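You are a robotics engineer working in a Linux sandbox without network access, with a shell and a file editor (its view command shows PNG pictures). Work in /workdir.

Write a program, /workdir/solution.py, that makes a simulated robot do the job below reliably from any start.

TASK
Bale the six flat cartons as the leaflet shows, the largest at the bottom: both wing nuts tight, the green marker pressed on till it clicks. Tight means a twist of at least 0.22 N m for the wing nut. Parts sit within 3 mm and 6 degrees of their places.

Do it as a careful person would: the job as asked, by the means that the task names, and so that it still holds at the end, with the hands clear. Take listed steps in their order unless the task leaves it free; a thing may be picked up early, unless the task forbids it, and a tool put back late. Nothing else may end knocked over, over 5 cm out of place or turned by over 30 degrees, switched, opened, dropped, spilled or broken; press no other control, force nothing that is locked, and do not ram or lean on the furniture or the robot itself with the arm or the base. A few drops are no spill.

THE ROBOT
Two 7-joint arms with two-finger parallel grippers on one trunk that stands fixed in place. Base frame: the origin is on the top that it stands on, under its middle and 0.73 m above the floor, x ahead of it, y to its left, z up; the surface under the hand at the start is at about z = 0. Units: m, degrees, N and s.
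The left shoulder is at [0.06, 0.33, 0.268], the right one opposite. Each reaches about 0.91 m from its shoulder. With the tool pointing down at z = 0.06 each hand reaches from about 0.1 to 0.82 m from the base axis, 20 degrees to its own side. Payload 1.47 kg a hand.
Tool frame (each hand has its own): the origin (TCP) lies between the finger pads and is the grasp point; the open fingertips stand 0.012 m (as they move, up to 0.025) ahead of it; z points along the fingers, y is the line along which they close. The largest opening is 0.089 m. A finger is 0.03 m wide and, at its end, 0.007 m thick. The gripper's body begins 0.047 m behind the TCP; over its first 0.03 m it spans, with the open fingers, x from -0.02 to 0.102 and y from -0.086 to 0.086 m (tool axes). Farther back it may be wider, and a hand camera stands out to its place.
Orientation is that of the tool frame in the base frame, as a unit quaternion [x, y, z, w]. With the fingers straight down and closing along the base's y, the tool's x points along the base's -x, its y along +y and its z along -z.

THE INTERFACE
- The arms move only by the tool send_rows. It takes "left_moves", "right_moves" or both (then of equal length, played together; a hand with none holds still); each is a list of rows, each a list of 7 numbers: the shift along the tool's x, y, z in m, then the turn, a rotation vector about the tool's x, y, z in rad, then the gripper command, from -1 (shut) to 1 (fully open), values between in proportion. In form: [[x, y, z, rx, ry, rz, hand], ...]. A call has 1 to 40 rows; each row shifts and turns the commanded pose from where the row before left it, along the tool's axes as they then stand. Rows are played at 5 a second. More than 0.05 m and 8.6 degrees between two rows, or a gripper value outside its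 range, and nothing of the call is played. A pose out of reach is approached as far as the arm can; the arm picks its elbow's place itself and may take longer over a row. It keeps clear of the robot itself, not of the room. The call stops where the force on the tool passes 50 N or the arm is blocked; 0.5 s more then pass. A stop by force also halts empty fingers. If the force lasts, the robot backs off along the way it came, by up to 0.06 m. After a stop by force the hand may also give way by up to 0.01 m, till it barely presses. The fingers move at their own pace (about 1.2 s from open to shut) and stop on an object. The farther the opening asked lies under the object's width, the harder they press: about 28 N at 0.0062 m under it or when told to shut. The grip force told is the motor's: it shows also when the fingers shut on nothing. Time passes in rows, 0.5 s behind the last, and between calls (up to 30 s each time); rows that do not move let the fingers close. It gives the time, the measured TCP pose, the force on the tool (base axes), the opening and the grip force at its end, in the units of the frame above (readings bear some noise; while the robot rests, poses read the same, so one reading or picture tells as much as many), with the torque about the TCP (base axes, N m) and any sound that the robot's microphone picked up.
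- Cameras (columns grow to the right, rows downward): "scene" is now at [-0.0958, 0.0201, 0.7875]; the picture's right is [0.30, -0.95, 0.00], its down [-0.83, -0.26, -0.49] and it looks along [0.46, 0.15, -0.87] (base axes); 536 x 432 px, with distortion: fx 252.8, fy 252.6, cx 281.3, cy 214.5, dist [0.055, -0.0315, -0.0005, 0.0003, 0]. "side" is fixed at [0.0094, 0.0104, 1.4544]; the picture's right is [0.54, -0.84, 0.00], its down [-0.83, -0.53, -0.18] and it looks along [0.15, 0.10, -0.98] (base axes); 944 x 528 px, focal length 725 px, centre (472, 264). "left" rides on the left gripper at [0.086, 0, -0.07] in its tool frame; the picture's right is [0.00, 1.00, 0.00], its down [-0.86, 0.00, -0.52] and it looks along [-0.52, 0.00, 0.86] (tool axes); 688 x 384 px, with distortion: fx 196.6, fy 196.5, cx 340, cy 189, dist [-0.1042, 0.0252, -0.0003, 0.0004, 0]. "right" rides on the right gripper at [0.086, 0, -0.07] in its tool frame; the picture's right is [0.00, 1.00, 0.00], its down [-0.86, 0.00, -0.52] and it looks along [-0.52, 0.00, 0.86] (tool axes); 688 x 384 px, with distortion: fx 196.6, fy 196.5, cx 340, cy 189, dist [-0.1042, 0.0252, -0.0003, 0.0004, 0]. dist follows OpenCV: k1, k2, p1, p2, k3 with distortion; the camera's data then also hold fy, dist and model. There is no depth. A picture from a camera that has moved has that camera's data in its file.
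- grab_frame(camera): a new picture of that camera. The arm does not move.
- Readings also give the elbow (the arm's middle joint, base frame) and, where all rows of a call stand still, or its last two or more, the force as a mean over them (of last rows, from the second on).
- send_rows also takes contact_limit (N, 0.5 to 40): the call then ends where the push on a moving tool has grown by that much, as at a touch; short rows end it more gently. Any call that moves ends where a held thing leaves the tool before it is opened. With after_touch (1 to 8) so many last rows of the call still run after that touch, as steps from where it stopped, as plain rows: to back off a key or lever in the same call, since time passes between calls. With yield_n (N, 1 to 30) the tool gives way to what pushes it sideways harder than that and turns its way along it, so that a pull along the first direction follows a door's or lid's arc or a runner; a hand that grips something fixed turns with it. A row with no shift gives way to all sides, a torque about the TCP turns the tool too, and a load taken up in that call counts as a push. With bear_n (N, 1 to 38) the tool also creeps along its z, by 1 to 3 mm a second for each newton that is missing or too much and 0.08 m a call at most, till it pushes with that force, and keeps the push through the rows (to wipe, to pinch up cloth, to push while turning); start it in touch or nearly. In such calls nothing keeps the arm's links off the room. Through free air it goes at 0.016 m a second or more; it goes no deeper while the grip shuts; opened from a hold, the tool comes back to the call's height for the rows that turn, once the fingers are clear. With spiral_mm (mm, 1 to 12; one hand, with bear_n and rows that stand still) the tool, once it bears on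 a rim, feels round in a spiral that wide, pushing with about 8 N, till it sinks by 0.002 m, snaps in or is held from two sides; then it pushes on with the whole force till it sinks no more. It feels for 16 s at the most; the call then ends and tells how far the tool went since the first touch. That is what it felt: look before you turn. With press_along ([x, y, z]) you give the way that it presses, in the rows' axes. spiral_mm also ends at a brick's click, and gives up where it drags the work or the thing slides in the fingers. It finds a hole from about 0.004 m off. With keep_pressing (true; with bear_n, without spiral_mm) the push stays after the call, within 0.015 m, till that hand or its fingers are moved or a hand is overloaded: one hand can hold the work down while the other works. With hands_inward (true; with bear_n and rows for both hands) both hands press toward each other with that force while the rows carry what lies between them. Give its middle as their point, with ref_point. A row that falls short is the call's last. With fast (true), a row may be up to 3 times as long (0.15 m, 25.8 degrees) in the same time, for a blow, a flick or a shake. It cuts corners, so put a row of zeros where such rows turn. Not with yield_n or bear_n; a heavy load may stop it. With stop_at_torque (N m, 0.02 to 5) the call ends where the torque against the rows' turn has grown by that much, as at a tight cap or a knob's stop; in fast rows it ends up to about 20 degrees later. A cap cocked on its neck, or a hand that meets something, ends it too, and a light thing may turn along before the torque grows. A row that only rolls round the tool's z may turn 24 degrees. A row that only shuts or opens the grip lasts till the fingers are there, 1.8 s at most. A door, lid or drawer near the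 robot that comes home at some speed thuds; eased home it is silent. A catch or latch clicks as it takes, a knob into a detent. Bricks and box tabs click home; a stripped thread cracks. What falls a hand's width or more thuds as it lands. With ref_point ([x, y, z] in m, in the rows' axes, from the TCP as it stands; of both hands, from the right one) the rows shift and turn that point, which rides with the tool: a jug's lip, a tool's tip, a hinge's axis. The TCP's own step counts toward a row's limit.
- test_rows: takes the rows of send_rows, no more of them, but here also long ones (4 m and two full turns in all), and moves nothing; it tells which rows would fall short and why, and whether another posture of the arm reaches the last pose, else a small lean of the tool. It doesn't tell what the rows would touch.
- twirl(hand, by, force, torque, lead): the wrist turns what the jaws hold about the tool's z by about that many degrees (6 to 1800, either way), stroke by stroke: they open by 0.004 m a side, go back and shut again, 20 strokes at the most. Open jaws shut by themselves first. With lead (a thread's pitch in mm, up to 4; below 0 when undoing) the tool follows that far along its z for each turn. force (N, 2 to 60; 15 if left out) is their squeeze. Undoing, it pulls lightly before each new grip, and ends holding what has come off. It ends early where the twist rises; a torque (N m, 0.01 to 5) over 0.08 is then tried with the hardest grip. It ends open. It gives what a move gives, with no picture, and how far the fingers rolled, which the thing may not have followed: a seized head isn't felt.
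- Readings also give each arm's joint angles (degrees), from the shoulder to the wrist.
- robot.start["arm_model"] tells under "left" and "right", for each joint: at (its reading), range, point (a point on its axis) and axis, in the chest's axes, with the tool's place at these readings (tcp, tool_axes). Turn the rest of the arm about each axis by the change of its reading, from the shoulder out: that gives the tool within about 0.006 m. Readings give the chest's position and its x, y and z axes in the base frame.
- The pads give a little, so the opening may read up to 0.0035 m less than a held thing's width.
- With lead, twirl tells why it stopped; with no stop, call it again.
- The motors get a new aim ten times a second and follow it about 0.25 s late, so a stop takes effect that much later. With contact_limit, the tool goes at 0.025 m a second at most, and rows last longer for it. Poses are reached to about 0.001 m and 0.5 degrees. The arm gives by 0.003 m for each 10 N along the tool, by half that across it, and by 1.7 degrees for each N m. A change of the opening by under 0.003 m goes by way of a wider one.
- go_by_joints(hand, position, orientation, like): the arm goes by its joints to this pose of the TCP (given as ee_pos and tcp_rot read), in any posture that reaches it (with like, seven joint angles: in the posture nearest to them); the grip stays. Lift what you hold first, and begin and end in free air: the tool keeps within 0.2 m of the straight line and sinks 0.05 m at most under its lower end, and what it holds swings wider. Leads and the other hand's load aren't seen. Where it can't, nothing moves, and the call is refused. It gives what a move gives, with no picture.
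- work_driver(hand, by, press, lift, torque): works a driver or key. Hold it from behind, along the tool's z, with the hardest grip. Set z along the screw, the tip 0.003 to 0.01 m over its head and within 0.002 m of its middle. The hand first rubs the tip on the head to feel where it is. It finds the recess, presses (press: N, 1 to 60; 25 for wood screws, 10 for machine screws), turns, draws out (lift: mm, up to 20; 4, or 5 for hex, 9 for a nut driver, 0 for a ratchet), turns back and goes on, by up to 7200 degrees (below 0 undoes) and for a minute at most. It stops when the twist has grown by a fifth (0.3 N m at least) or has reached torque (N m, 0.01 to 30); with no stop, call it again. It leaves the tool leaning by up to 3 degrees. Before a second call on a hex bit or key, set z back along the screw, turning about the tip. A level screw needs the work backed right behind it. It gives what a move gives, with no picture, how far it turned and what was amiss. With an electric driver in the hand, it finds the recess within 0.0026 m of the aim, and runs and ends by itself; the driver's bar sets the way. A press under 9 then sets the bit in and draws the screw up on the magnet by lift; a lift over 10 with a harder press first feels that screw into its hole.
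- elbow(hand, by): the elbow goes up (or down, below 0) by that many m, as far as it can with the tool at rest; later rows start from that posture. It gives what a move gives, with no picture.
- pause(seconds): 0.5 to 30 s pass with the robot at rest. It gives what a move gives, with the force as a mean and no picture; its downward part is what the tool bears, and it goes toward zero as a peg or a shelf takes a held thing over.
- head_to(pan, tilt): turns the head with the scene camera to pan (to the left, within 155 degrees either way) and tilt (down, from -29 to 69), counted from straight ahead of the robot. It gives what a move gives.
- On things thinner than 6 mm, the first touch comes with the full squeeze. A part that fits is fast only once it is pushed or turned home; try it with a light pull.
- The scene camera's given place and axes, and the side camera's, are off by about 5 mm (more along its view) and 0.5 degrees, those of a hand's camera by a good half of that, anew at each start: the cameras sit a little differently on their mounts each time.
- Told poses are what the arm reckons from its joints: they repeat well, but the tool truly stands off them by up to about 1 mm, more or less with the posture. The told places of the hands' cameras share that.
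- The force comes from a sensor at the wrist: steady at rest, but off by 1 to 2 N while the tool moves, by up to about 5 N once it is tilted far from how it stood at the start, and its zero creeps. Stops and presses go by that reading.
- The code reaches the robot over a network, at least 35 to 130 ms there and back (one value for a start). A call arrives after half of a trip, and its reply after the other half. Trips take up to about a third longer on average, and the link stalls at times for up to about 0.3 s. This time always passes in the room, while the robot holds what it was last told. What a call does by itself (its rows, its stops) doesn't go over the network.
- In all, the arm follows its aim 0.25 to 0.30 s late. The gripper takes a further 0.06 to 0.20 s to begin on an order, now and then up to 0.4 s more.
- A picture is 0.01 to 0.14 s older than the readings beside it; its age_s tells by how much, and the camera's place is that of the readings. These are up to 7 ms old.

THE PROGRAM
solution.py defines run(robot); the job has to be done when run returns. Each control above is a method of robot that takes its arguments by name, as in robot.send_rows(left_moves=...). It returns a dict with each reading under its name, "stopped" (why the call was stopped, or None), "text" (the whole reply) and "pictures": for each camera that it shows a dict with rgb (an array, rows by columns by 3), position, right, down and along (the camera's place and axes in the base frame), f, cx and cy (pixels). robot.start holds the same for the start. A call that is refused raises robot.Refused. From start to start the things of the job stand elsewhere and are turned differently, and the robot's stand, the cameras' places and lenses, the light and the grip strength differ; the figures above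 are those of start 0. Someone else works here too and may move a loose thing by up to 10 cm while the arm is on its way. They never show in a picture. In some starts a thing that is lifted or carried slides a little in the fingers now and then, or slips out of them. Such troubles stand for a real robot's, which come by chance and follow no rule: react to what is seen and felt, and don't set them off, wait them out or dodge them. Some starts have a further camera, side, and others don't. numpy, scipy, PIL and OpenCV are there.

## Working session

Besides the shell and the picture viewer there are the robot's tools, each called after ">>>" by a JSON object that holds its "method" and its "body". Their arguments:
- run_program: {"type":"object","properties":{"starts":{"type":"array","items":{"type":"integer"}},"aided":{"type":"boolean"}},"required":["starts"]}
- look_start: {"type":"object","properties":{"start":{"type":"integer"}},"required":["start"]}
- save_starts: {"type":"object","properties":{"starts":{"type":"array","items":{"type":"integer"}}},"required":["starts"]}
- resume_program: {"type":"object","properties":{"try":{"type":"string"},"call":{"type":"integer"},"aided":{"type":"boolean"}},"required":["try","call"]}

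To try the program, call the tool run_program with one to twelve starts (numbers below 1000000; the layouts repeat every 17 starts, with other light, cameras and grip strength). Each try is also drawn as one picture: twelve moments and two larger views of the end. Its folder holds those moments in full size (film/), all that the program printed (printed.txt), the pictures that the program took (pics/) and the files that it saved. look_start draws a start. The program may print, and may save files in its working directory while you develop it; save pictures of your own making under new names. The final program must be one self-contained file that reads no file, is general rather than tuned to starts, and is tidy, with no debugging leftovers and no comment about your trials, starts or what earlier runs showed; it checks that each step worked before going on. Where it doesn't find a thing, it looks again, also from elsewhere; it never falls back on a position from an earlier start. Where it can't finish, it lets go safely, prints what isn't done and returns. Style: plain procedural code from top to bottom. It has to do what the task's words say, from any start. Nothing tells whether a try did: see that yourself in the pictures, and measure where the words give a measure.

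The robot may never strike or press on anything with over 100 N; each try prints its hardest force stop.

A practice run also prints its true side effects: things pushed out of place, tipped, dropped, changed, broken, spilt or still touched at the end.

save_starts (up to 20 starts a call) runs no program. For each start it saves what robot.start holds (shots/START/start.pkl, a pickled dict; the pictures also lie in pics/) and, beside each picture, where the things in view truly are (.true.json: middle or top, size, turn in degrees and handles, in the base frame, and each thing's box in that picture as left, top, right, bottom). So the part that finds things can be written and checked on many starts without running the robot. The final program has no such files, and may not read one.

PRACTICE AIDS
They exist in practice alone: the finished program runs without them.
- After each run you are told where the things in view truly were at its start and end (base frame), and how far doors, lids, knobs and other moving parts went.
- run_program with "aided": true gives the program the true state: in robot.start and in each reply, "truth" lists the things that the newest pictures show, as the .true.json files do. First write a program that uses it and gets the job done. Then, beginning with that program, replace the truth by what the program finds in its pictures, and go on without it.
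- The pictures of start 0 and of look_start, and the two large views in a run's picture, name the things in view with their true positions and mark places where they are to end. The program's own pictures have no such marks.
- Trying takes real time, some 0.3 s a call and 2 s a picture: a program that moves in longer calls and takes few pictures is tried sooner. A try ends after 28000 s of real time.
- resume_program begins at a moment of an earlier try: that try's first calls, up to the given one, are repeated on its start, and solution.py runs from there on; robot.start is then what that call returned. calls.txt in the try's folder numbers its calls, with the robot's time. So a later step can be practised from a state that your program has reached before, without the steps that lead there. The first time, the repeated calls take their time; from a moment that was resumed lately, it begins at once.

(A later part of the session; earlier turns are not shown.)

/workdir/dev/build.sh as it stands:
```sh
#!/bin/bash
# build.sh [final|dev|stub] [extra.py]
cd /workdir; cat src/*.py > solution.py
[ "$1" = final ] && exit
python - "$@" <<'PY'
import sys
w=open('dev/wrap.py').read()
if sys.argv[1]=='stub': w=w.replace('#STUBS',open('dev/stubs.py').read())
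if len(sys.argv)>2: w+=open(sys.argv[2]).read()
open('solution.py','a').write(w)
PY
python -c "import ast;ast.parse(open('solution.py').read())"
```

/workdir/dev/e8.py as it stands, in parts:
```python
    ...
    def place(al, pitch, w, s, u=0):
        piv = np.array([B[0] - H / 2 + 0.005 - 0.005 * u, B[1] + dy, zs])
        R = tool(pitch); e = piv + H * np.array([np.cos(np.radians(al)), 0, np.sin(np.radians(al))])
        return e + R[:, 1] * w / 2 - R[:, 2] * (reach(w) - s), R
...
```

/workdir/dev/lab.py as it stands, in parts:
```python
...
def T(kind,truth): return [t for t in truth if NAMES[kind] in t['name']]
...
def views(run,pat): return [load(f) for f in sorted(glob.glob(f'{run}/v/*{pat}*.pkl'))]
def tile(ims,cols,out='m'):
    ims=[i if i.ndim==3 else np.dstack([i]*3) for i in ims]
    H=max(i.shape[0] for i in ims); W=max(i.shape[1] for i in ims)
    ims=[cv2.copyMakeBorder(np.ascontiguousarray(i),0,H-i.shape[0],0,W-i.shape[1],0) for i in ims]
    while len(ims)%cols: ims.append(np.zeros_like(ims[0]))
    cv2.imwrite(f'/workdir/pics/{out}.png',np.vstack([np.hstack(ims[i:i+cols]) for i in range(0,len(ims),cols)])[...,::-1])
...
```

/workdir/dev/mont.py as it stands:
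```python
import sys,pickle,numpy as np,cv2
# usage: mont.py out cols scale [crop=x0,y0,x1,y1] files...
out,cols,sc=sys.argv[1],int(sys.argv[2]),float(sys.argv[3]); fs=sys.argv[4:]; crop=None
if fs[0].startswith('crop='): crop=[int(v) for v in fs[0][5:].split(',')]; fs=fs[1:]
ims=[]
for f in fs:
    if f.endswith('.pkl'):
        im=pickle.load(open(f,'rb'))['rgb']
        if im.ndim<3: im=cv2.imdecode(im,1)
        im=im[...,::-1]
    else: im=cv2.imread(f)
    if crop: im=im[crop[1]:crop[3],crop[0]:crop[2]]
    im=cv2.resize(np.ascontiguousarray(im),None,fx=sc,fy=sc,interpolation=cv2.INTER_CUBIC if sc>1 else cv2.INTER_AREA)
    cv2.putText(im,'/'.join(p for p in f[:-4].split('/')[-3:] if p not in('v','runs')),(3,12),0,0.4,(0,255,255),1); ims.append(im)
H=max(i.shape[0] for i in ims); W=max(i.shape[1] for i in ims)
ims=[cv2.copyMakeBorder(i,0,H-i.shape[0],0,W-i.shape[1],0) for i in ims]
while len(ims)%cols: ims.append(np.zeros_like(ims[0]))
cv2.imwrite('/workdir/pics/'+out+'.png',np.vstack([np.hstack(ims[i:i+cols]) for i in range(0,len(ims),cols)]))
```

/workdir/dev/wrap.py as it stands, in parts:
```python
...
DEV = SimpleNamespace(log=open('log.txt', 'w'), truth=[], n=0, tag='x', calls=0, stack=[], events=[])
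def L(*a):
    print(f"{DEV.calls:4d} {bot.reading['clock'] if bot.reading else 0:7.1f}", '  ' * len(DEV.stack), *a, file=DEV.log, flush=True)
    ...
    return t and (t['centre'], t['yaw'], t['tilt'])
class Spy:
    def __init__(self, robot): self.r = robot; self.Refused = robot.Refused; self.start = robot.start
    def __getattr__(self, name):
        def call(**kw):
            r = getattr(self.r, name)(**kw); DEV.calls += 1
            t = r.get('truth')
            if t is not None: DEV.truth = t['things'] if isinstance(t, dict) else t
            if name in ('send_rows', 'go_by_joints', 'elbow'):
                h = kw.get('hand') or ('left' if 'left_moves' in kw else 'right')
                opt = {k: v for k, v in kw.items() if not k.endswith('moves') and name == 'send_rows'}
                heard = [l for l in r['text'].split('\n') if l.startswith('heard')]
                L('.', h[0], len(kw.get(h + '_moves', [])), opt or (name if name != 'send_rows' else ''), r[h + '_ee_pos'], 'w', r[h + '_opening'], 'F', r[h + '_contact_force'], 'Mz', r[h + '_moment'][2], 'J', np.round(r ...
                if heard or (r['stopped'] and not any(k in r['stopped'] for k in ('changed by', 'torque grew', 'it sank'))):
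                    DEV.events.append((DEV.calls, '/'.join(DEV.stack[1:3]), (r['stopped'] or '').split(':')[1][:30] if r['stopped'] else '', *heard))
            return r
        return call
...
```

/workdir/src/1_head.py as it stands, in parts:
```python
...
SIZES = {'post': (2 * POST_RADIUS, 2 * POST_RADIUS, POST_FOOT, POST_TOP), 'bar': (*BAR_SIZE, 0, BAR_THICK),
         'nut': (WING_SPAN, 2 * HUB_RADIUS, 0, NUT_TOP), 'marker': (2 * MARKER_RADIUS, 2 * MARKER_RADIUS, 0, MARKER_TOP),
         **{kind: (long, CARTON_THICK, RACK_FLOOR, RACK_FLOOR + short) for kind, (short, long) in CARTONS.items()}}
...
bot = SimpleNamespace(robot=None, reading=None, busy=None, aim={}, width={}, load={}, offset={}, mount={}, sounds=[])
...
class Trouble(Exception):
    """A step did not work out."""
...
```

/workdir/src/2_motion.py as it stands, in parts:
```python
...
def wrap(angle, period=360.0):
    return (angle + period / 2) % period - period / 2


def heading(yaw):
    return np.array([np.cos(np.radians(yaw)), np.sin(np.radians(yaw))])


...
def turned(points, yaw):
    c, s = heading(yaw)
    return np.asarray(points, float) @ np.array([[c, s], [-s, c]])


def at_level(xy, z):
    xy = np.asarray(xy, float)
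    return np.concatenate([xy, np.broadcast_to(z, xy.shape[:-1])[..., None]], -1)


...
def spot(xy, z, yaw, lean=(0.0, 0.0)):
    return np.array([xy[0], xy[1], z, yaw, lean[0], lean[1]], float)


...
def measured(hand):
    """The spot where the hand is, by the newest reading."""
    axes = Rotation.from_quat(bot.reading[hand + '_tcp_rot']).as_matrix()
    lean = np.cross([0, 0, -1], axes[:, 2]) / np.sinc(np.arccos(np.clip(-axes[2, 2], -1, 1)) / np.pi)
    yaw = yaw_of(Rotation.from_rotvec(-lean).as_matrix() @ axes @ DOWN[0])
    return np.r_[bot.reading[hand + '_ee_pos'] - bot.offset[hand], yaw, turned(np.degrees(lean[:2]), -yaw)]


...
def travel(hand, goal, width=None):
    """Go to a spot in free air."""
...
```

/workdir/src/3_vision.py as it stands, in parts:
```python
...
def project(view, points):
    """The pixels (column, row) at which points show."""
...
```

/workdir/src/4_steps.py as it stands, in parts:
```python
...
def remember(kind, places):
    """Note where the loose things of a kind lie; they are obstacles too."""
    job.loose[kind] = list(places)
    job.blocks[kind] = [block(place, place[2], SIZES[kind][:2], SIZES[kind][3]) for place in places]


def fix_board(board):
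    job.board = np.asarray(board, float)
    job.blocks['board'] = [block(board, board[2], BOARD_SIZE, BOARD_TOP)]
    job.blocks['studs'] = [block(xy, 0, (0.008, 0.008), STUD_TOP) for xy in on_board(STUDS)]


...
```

```bash
cd /workdir && python - <<'EOF'
p='/workdir/dev/wrap.py'; s=open(p).read()
s=s.replace("""                if heard or (r['stopped']""","""                short = [l for l in r['text'].split('\\n') if 'short' in l]
                if short: L('SHORT', short); DEV.events.append((DEV.calls, short[0][:200]))
                if heard or (r['stopped']""").replace("r[h + '_ee_pos'], 'w'","r[h + '_ee_pos'], 'a', measured_of(r, h), 'w'")
s=s.replace("class Spy:","""def measured_of(r, h):
    old = bot.reading; bot.reading = r; m = measured(h)[3:].round().astype(int).tolist(); bot.reading = old; return m
class Spy:""")
open(p,'w').write(s)
EOF
cat > dev/x3.py <<'EOF'
def bale():
    fix_board([0.315, 0.05, 0]); bot.width['left'] = 0.032
    remember('post', [np.array([x, y, 0]) for x in (0.221, 0.269) for y in (-0.211, -0.259)])
    for yaw in (75, 45, 105):
        try:
            travel('left', spot((0.221, -0.211), 0.13, yaw), 0.032)
        except Trouble as t:
            print(t, bot.reading['text'][:900] if yaw == 75 else '')
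        print(yaw, measured('left'), bot.reading['left_joint angles'])
        travel('left', spot((0.3, 0.2), 0.3, 120), 0.032)
    raise Trouble('end')
EOF
dev/build.sh stub dev/x3.py
```

```text
(no output)
```

>>> {"method": "resume_program", "body": {"try": "026_start28", "call": 62, "aided": true}}

```text
start 28: the program ran to its end; ended at 147 s after 6 calls; force stops 0; side effects: none; picture: runs/028_start28/film.png
truly, at the start (base frame, m): guide post middle [0.221, -0.211, 0.043], turned 90.0 degrees; guide post middle [0.269, -0.211, 0.043], turned 90.0 degrees; guide post middle [0.221, -0.259, 0.043], turned 90.0 degrees; guide post middle [0.269, -0.259, 0.043], turned 90.0 degrees; large flat carton middle [0.315, 0.422, 0.098], turned 0.0 degrees; large flat carton middle [0.315, 0.354, 0.098], turned 0.0 degrees; medium flat carton middle [0.315, 0.392, 0.086], turned 0.0 degrees; medium flat carton middle [0.315, 0.29, 0.086], turned 0.0 degrees; small flat carton middle [0.315, 0.324, 0.073], turned 0.0 degrees; small flat carton middle [0.315, 0.256, 0.073], turned 0.0 degrees; press bar middle [0.336, -0.363, 0.014], turned -176.0 degrees; wing nut middle [0.344, -0.17, 0.012], turned 92.0 degrees; wing nut middle [0.405, -0.157, 0.012], turned 42.0 degrees; bale marker middle [0.44, -0.23, 0.009], turned -174.0 degrees; leaflet middle [0.58, 0.061, 0.133], turned -100.0 degrees; green return box lid flap middle [0.33, -0.475, 0.002], turned to -0.0 degrees (shut 90.0, open 0.0)
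truly, at the end (base frame, m): guide post middle [0.221, -0.211, 0.043], turned 90.0 degrees; guide post middle [0.269, -0.211, 0.043], turned 90.0 degrees; guide post middle [0.221, -0.259, 0.043], turned 90.0 degrees; guide post middle [0.269, -0.259, 0.043], turned 90.0 degrees; large flat carton middle [0.315, 0.422, 0.098], turned 0.0 degrees; large flat carton middle [0.315, 0.354, 0.098], turned 0.0 degrees; medium flat carton middle [0.315, 0.392, 0.086], turned 0.0 degrees; medium flat carton middle [0.315, 0.29, 0.086], turned 0.0 degrees; small flat carton middle [0.315, 0.324, 0.073], turned 0.0 degrees; small flat carton middle [0.315, 0.256, 0.073], turned 0.0 degrees; press bar middle [0.336, -0.363, 0.014], turned -176.0 degrees; wing nut middle [0.344, -0.17, 0.012], turned 92.0 degrees; wing nut middle [0.405, -0.157, 0.012], turned 42.0 degrees; bale marker middle [0.44, -0.23, 0.009], turned -174.0 degrees; green return box left lid wing middle [0.232, -0.553, 0.002], turned to 0.0 degrees (shut 90.0, open 0.0); green return box left back ear middle [0.219, -0.644, 0.002], turned to 0.0 degrees (shut 90.0, open 0.0)
truly, parts that move: green return box lid flap turns from 90 (shut) to 0 (open) degrees: -0 at the start, -0 to -0 on the way, -0 at the end; green return box left lid wing turns from 90 (shut) to 0 (open) degrees: 0 at the start, 0 to 0 on the way, 0 at the end; green return box left back ear turns from 90 (shut) to 0 (open) degrees: 0 at the start, 0 to 0 on the way, 0 at the end
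75 [ 0.2213 -0.2107  0.1286 75.2071  0.0209 -0.1608] [52.1, 25.8, 24.5, 102.1, -12.9, 54.9, -22.8]
the arm was held up on its way 
45 [ 0.2312 -0.1637  0.1491 50.9267  0.2069 -0.0985] [50.4, 16.0, 22.0, 111.5, -7.3, 54.0, -53.1]
105 [  0.2212  -0.2116   0.1308 104.7929   0.2025   0.3006] [49.2, 26.1, 27.9, 102.1, -14.4, 55.0, 7.7]
Not finished: end
EXC Trouble('end') 6
events [(3, 'left hand out of reach, approached as far as the arm can: row 13 (row 13: the arm would meet the other arm; short by 0.014 m and 2.0 degrees)')]
```

```bash
cd /workdir
python - <<'EOF'
exec(open('/workdir/dev/lab.py').read())
runs=sorted(glob.glob('runs/026_*'))+sorted(glob.glob('runs/025_*'))
ims=[]
for r in runs:
    vs=views(r,'survey'); im=vs[2].rgb[0:230,170:560].copy() if not r.endswith(('23','start6')) else vs[3].rgb[0:230,170:560].copy()
    cv2.putText(im,r[5:],(3,12),0,0.4,(255,255,0),1); ims.append(im)
tile(ims,4)
r=runs[0]
for v in views(r,'')[:16]:
    print(v.file[-22:],v.hand,v.rgb[360:380,300:380].mean((0,1)).round(), v.rgb.mean((0,1)).round())
EOF
```

```text
rt17/v/001_survey_.pkl left [88. 90. 89.] [89. 89. 86.]
rt17/v/002_survey_.pkl left [92. 95. 94.] [103. 102.  97.]
rt17/v/003_survey_.pkl right [115. 122. 125.] [85. 88. 83.]
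rt17/v/004_survey_.pkl right [117. 123. 125.] [90. 92. 88.]
rt17/v/005_survey_.pkl right [93. 98. 99.] [85. 86. 81.]
start17/v/006_rack.pkl left [110. 115. 117.] [85. 81. 74.]
start17/v/007_rack.pkl left [107. 112. 113.] [80. 77. 70.]
start17/v/008_rack.pkl left [105. 110. 111.] [80. 77. 70.]
009_calibrate_left.pkl left [96. 96. 94.] [79. 74. 65.]
010_calibrate_left.pkl left [90. 91. 87.] [92. 86. 78.]
011_calibrate_left.pkl left [ 98. 101.  99.] [79. 72. 63.]
012_calibrate_left.pkl left [89. 90. 89.] [99. 95. 86.]
13_calibrate_right.pkl right [82. 84. 83.] [79. 75. 68.]
14_calibrate_right.pkl right [95. 99. 98.] [81. 75. 65.]
15_calibrate_right.pkl right [102. 103. 101.] [89. 86. 77.]
16_calibrate_right.pkl right [105. 111. 113.] [75. 71. 63.]
```

View /workdir/pics/m.png

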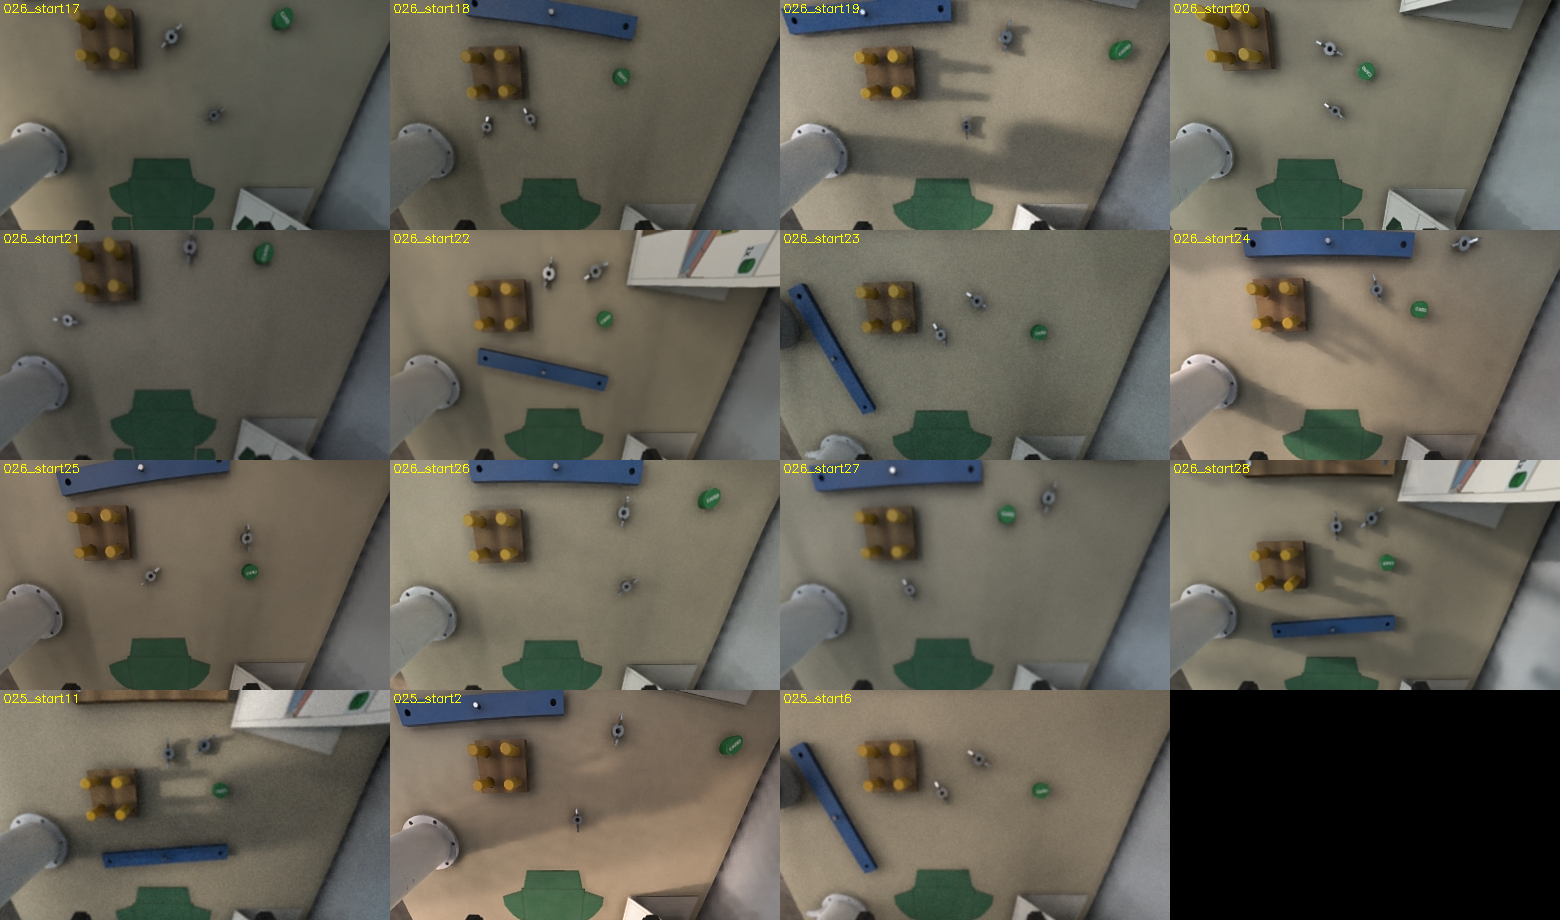

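```bash
cd /workdir && cat >> dev/lab.py <<'EOF'
RUNS=sorted(glob.glob('/workdir/runs/026_*'))+sorted(glob.glob('/workdir/runs/025_*'))
def alltruth(vs): return list({(t['name'],tuple(np.round(np.array(t['centre'])/0.004))):t for v in vs for t in v.truth}.values())
def boardof(tr): return np.r_[np.mean([t['centre'][:2] for t in T('post',tr)],0)+[.07,.285],0]
EOF
python - <<'EOF'
exec(open('/workdir/dev/lab.py').read())
def col(v,pts):
    uv=project(v,np.array(pts,float)); ok=(uv[:,0]>20)&(uv[:,0]<668)&(uv[:,1]>3)&(uv[:,1]<215)
    if ok.sum()<len(pts)*.5: return None
    im=cv2.GaussianBlur(v.rgb.astype(np.float32),(0,0),0.8); c=np.median(im[uv[ok,1].round().astype(int),uv[ok,0].round().astype(int)],0); l=np.log(c+10)
    return np.array([l[0]-l[1],l[2]-l[1],l[1]])
def patch(c,r,z,r2=None): return [[c[0]+a,c[1]+b,z] for a in np.linspace(-r,r,5) for b in np.linspace(-(r2 or r),r2 or r,5)]
S={}
for r in RUNS:
    vs=views(r,'survey')[:5]; tr=alltruth(vs); B=boardof(tr); line_=r[-11:]
    tabs={}
    for v in vs:
        g=np.stack(np.meshgrid(np.arange(0.1,0.19,.01),np.arange(-0.25,0.25,.01)),-1).reshape(-1,2); g=np.vstack([g,np.stack(np.meshgrid(np.arange(0.45,0.65,.02),B[1]+np.arange(-0.5,-.3,.02)),-1).reshape(-1,2)])
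        uv=project(v,at_level(g,0)); ok=(uv[:,0]>20)&(uv[:,0]<668)&(uv[:,1]>3)&(uv[:,1]<215)
        if ok.sum()>40: c=col(v,at_level(g[ok],0)); tabs.setdefault(v.hand,[]).append(c); line_+=f' {v.hand[0]}{c.round(2)}'
    print(line_)
    for v in vs:
        if v.hand not in tabs: continue
        w=np.mean(tabs[v.hand],0)
        def add(k,pts):
            c=col(v,pts)
            if c is not None: S.setdefault(k,[]).append(c-w)
        add('board',patch(B,.08,.02))
        for t in T('post',v.truth)[:1]: add('post',patch(t['centre'],.003,.08))
        for t in T('bar',v.truth): add('bar',[[*(np.array(t['centre'][:2])+a*heading(t['yaw'])),.016] for a in np.linspace(-.1,.1,12)])
        for t in T('marker',v.truth): add('marker',[[*(np.array(t['centre'][:2])+.009*heading(a)),.016] for a in range(0,360,30)])
        for t in T('nut',v.truth): add('nut',[[*(np.array(t['centre'][:2])+.006*heading(a)),.012] for a in range(0,360,30)])
        for t in T('leaflet',tr): add('leaflet',[[*(np.array(t['centre'][:2])+turned([-.0965+.01,s],t['yaw']+90)),.015] for s in np.linspace(-.2,.2,20)])
        if v.hand=='right': add('box',patch([B[0]+.015,B[1]-.6],.03,0)); add('wall',[[.74,y,.08] for y in np.linspace(-.3,-.15,9)])
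        if v.hand=='left': add('floor',patch([.3,.9],.1,0))
    for v in views(r,'take_large')[:1]+views(r,'take_medium')[:1]+views(r,'take_small')[:1]:
        k=v.file.split('_')[-1][:-4]; w=np.mean(tabs.get('left',tabs['right']),0)
        t=min(T(k,v.truth),key=lambda t:abs(t['centre'][1]-v.place[1])); c=col(v,[[t['centre'][0]+a,t['centre'][1]-.003*(k=='large'),SIZES[k][3]] for a in np.linspace(-.02,.07,15)])
        if c is not None: S.setdefault(k+'_edge',[]).append(c-w)
    for v in views(r,'square'):
        k=v.file.split('_')[-1][:-4]; w=np.mean(tabs[v.hand],0); c=col(v,patch(B,.05,.04)); S.setdefault(k+'_face',[]).append(c-w)
for k,a in S.items(): a=np.array(a); print(f'{k:12s}',len(a),'med',np.median(a,0).round(2),'lo',np.percentile(a,5,0).round(2),'hi',np.percentile(a,95,0).round(2))
EOF
```

```text
026_start17 l[ 0.06 -0.14  4.84] r[ 0.06 -0.14  4.72] r[ 0.06 -0.15  4.74] r[ 0.06 -0.15  4.68]
026_start18 l[ 0.   -0.11  4.78] r[ 0.05 -0.15  4.72] r[ 0.05 -0.14  4.74] r[ 0.05 -0.15  4.72]
026_start19 l[ 0.04 -0.15  5.02] r[ 0.05 -0.09  4.94] r[ 0.06 -0.1   4.97] r[ 0.05 -0.11  4.98]
026_start20 l[ 0.12 -0.24  4.66] r[ 0.02 -0.14  4.88] r[ 0.05 -0.11  4.8 ] r[ 0.1  -0.21  4.63]
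026_start21 l[-0.02 -0.06  4.71] r[ 0.04 -0.08  4.6 ] r[ 0.04 -0.09  4.72] r[ 0.04 -0.09  4.66]
026_start22 l[ 0.07 -0.16  4.77] r[ 0.08 -0.17  4.86] r[ 0.08 -0.17  4.89] r[ 0.08 -0.17  4.83]
026_start23 l[ 0.04 -0.12  4.96] r[ 0.01 -0.08  4.8 ] r[ 0.01 -0.08  4.72] r[ 0.01 -0.12  4.71]
026_start24 l[ 0.03 -0.06  4.81] r[ 0.09 -0.12  4.99] r[ 0.06 -0.12  4.99] r[ 0.07 -0.11  4.95]
026_start25 l[ 0.08 -0.14  4.72] r[ 0.11 -0.15  4.78] r[ 0.11 -0.16  4.73] r[ 0.1  -0.16  4.78]
026_start26 l[ 0.04 -0.16  5.05] r[ 0.05 -0.15  5.04] r[ 0.05 -0.15  5.  ] r[ 0.05 -0.15  4.91]
026_start27 l[ 0.1  -0.14  4.72] r[ 0.02 -0.05  4.81] r[ 0.03 -0.1   4.92] r[ 0.03 -0.1   4.83]
026_start28 l[ 0.09 -0.16  5.05] r[ 0.06 -0.15  4.94] r[ 0.04 -0.15  4.88] r[ 0.05 -0.14  4.85]
025_start11 l[ 0.04 -0.13  4.91] r[ 0.06 -0.13  4.91] r[ 0.06 -0.14  4.86] r[ 0.06 -0.13  4.88]
/025_start2 l[ 0.05 -0.1   4.92] r[ 0.12 -0.14  4.91] r[ 0.1  -0.13  4.93] r[ 0.09 -0.13  4.88]
/025_start6 l[ 0.05 -0.11  4.72] r[ 0.09 -0.09  4.73] r[ 0.09 -0.12  4.81] r[ 0.1  -0.14  4.77]
board        42 med [ 0.13 -0.13 -0.34] lo [ 0.08 -0.16 -0.46] hi [ 0.15 -0.09 -0.19]
leaflet      34 med [-0.04  0.1   0.19] lo [-0.08  0.08 -0.06] hi [-0.03  0.12  0.48]
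post         30 med [ 0.15 -0.61 -0.01] lo [ 0.09 -0.8  -0.29] hi [ 0.17 -0.32  0.07]
marker       30 med [-0.53 -0.22 -0.29] lo [-0.71 -0.3  -0.48] hi [-0.31 -0.14 -0.08]
nut          61 med [-0.07  0.11 -0.37] lo [-0.12  0.07 -0.6 ] hi [-0.03  0.18 -0.1 ]
box          15 med [-0.48 -0.12 -0.45] lo [-0.51 -0.15 -0.55] hi [-0.45 -0.08 -0.25]
wall         30 med [-0.09  0.13 -0.05] lo [-0.13  0.1  -0.2 ] hi [-0.04  0.17  0.29]
bar          30 med [-0.39  0.49 -0.47] lo [-0.46  0.43 -0.67] hi [-0.29  0.55 -0.3 ]
large_edge   11 med [ 0.15 -0.2  -0.92] lo [ 0.07 -0.22 -1.32] hi [ 0.19 -0.09 -0.63]
medium_edge  10 med [-0.03  0.07 -0.57] lo [-0.1  -0.01 -0.95] hi [ 0.01  0.16 -0.29]
small_edge   10 med [ 0.55 -0.01 -1.44] lo [ 0.26 -0.08 -1.77] hi [ 0.64  0.08 -0.96]
large_face   9 med [ 0.17 -0.28 -0.44] lo [ 0.17 -0.3  -0.54] hi [ 0.19 -0.27 -0.31]
medium_face  8 med [-0.05  0.09  0.15] lo [-0.05  0.09  0.08] hi [-0.05  0.1   0.24]
small_face   8 med [ 0.87 -0.06 -1.09] lo [ 0.84 -0.08 -1.12] hi [ 0.9  -0.05 -1.05]
```

```bash
cd /workdir && python dev/mont.py m2 3 0.9 crop=90,0,600,260 $(for s in 17 19 21 23 24 27; do ls runs/026_start$s/v/*rack.pkl; done)
```

```text
(no output)
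```

View /workdir/pics/m2.png

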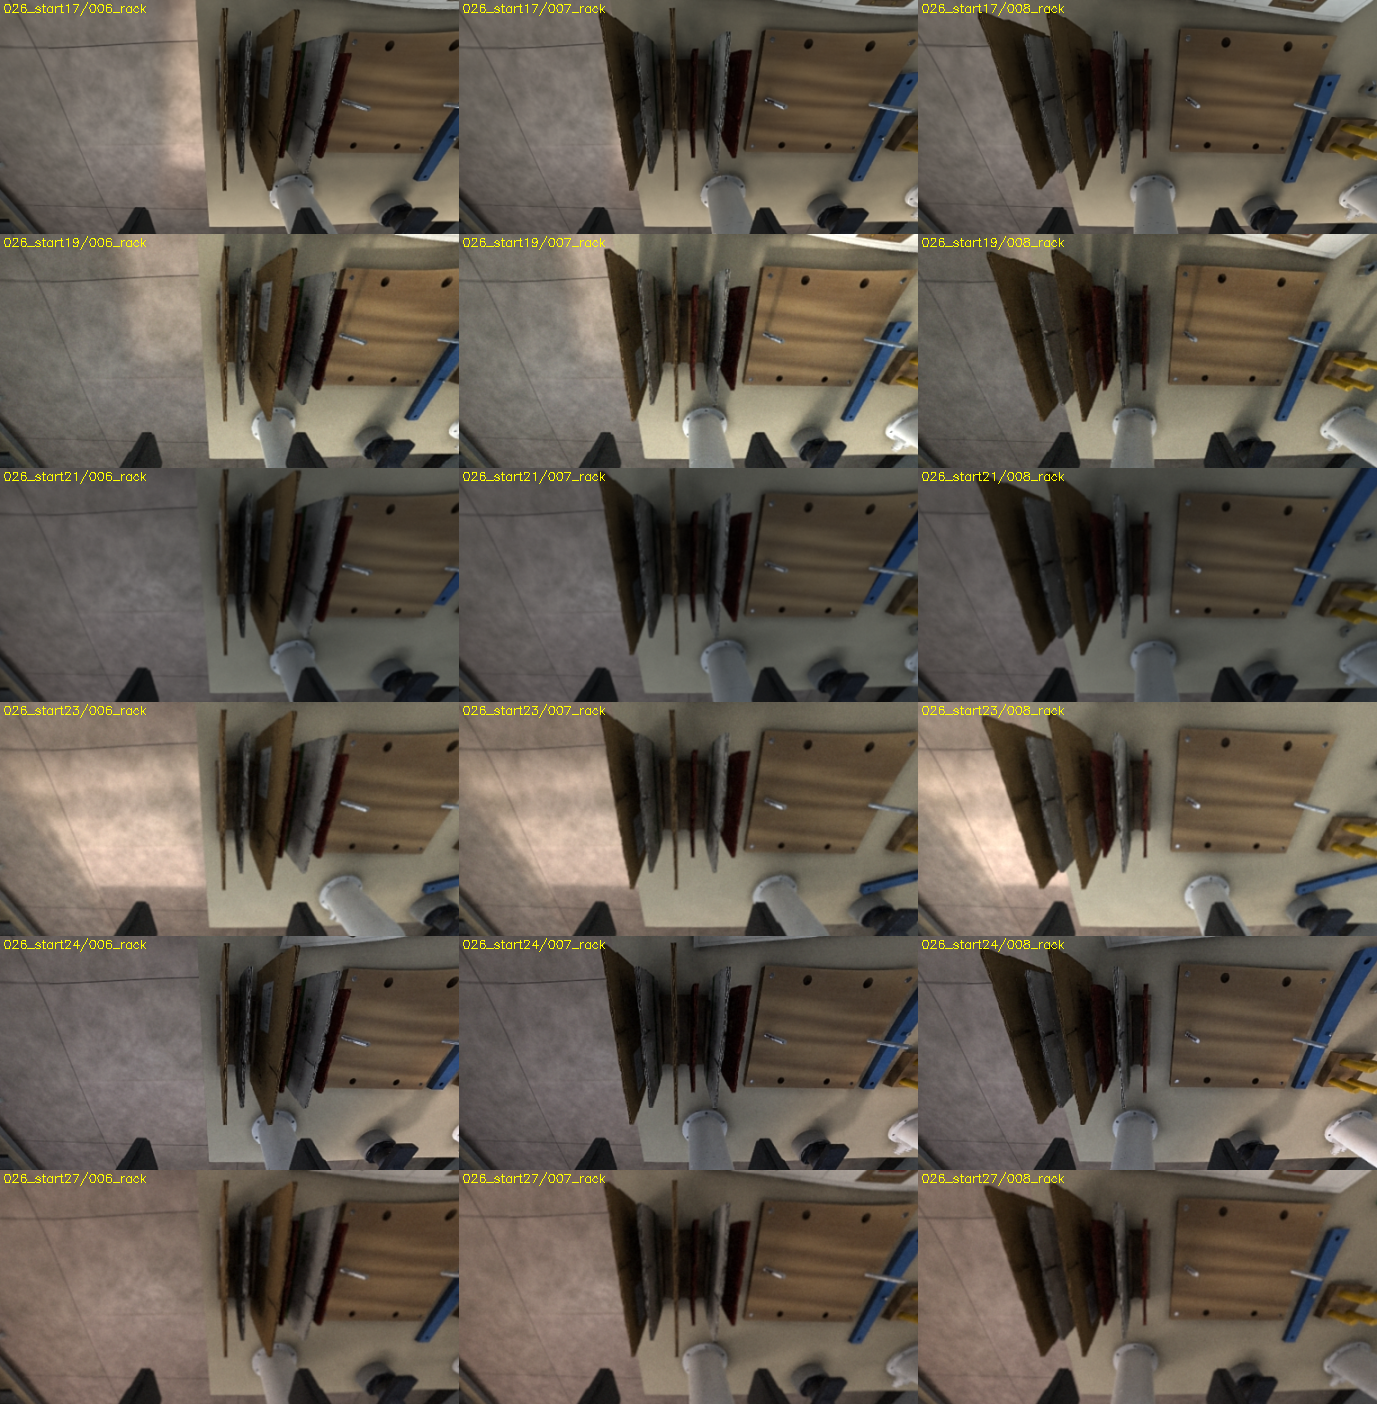

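```bash
cd /workdir && python - <<'EOF'
exec(open('/workdir/dev/lab.py').read())
ims=[]
for r in RUNS:
    for v in views(r,'take_nut')+views(r,'fit_*nut'):
        t=min(T('nut',v.truth),key=lambda t:np.linalg.norm(np.array(t['centre'])-v.place[:3]))
        u=project(v,np.array(t['centre'])).round().astype(int)
        im=v.rgb[u[1]-40:u[1]+40,u[0]-40:u[0]+40].astype(float); im=np.clip(im*150/np.percentile(im,90),0,255).astype(np.uint8)
        ims.append(cv2.resize(im,None,fx=2.4,fy=2.4,interpolation=cv2.INTER_CUBIC))
tile(ims,8); print(len(ims))
EOF
```

```text
27
```

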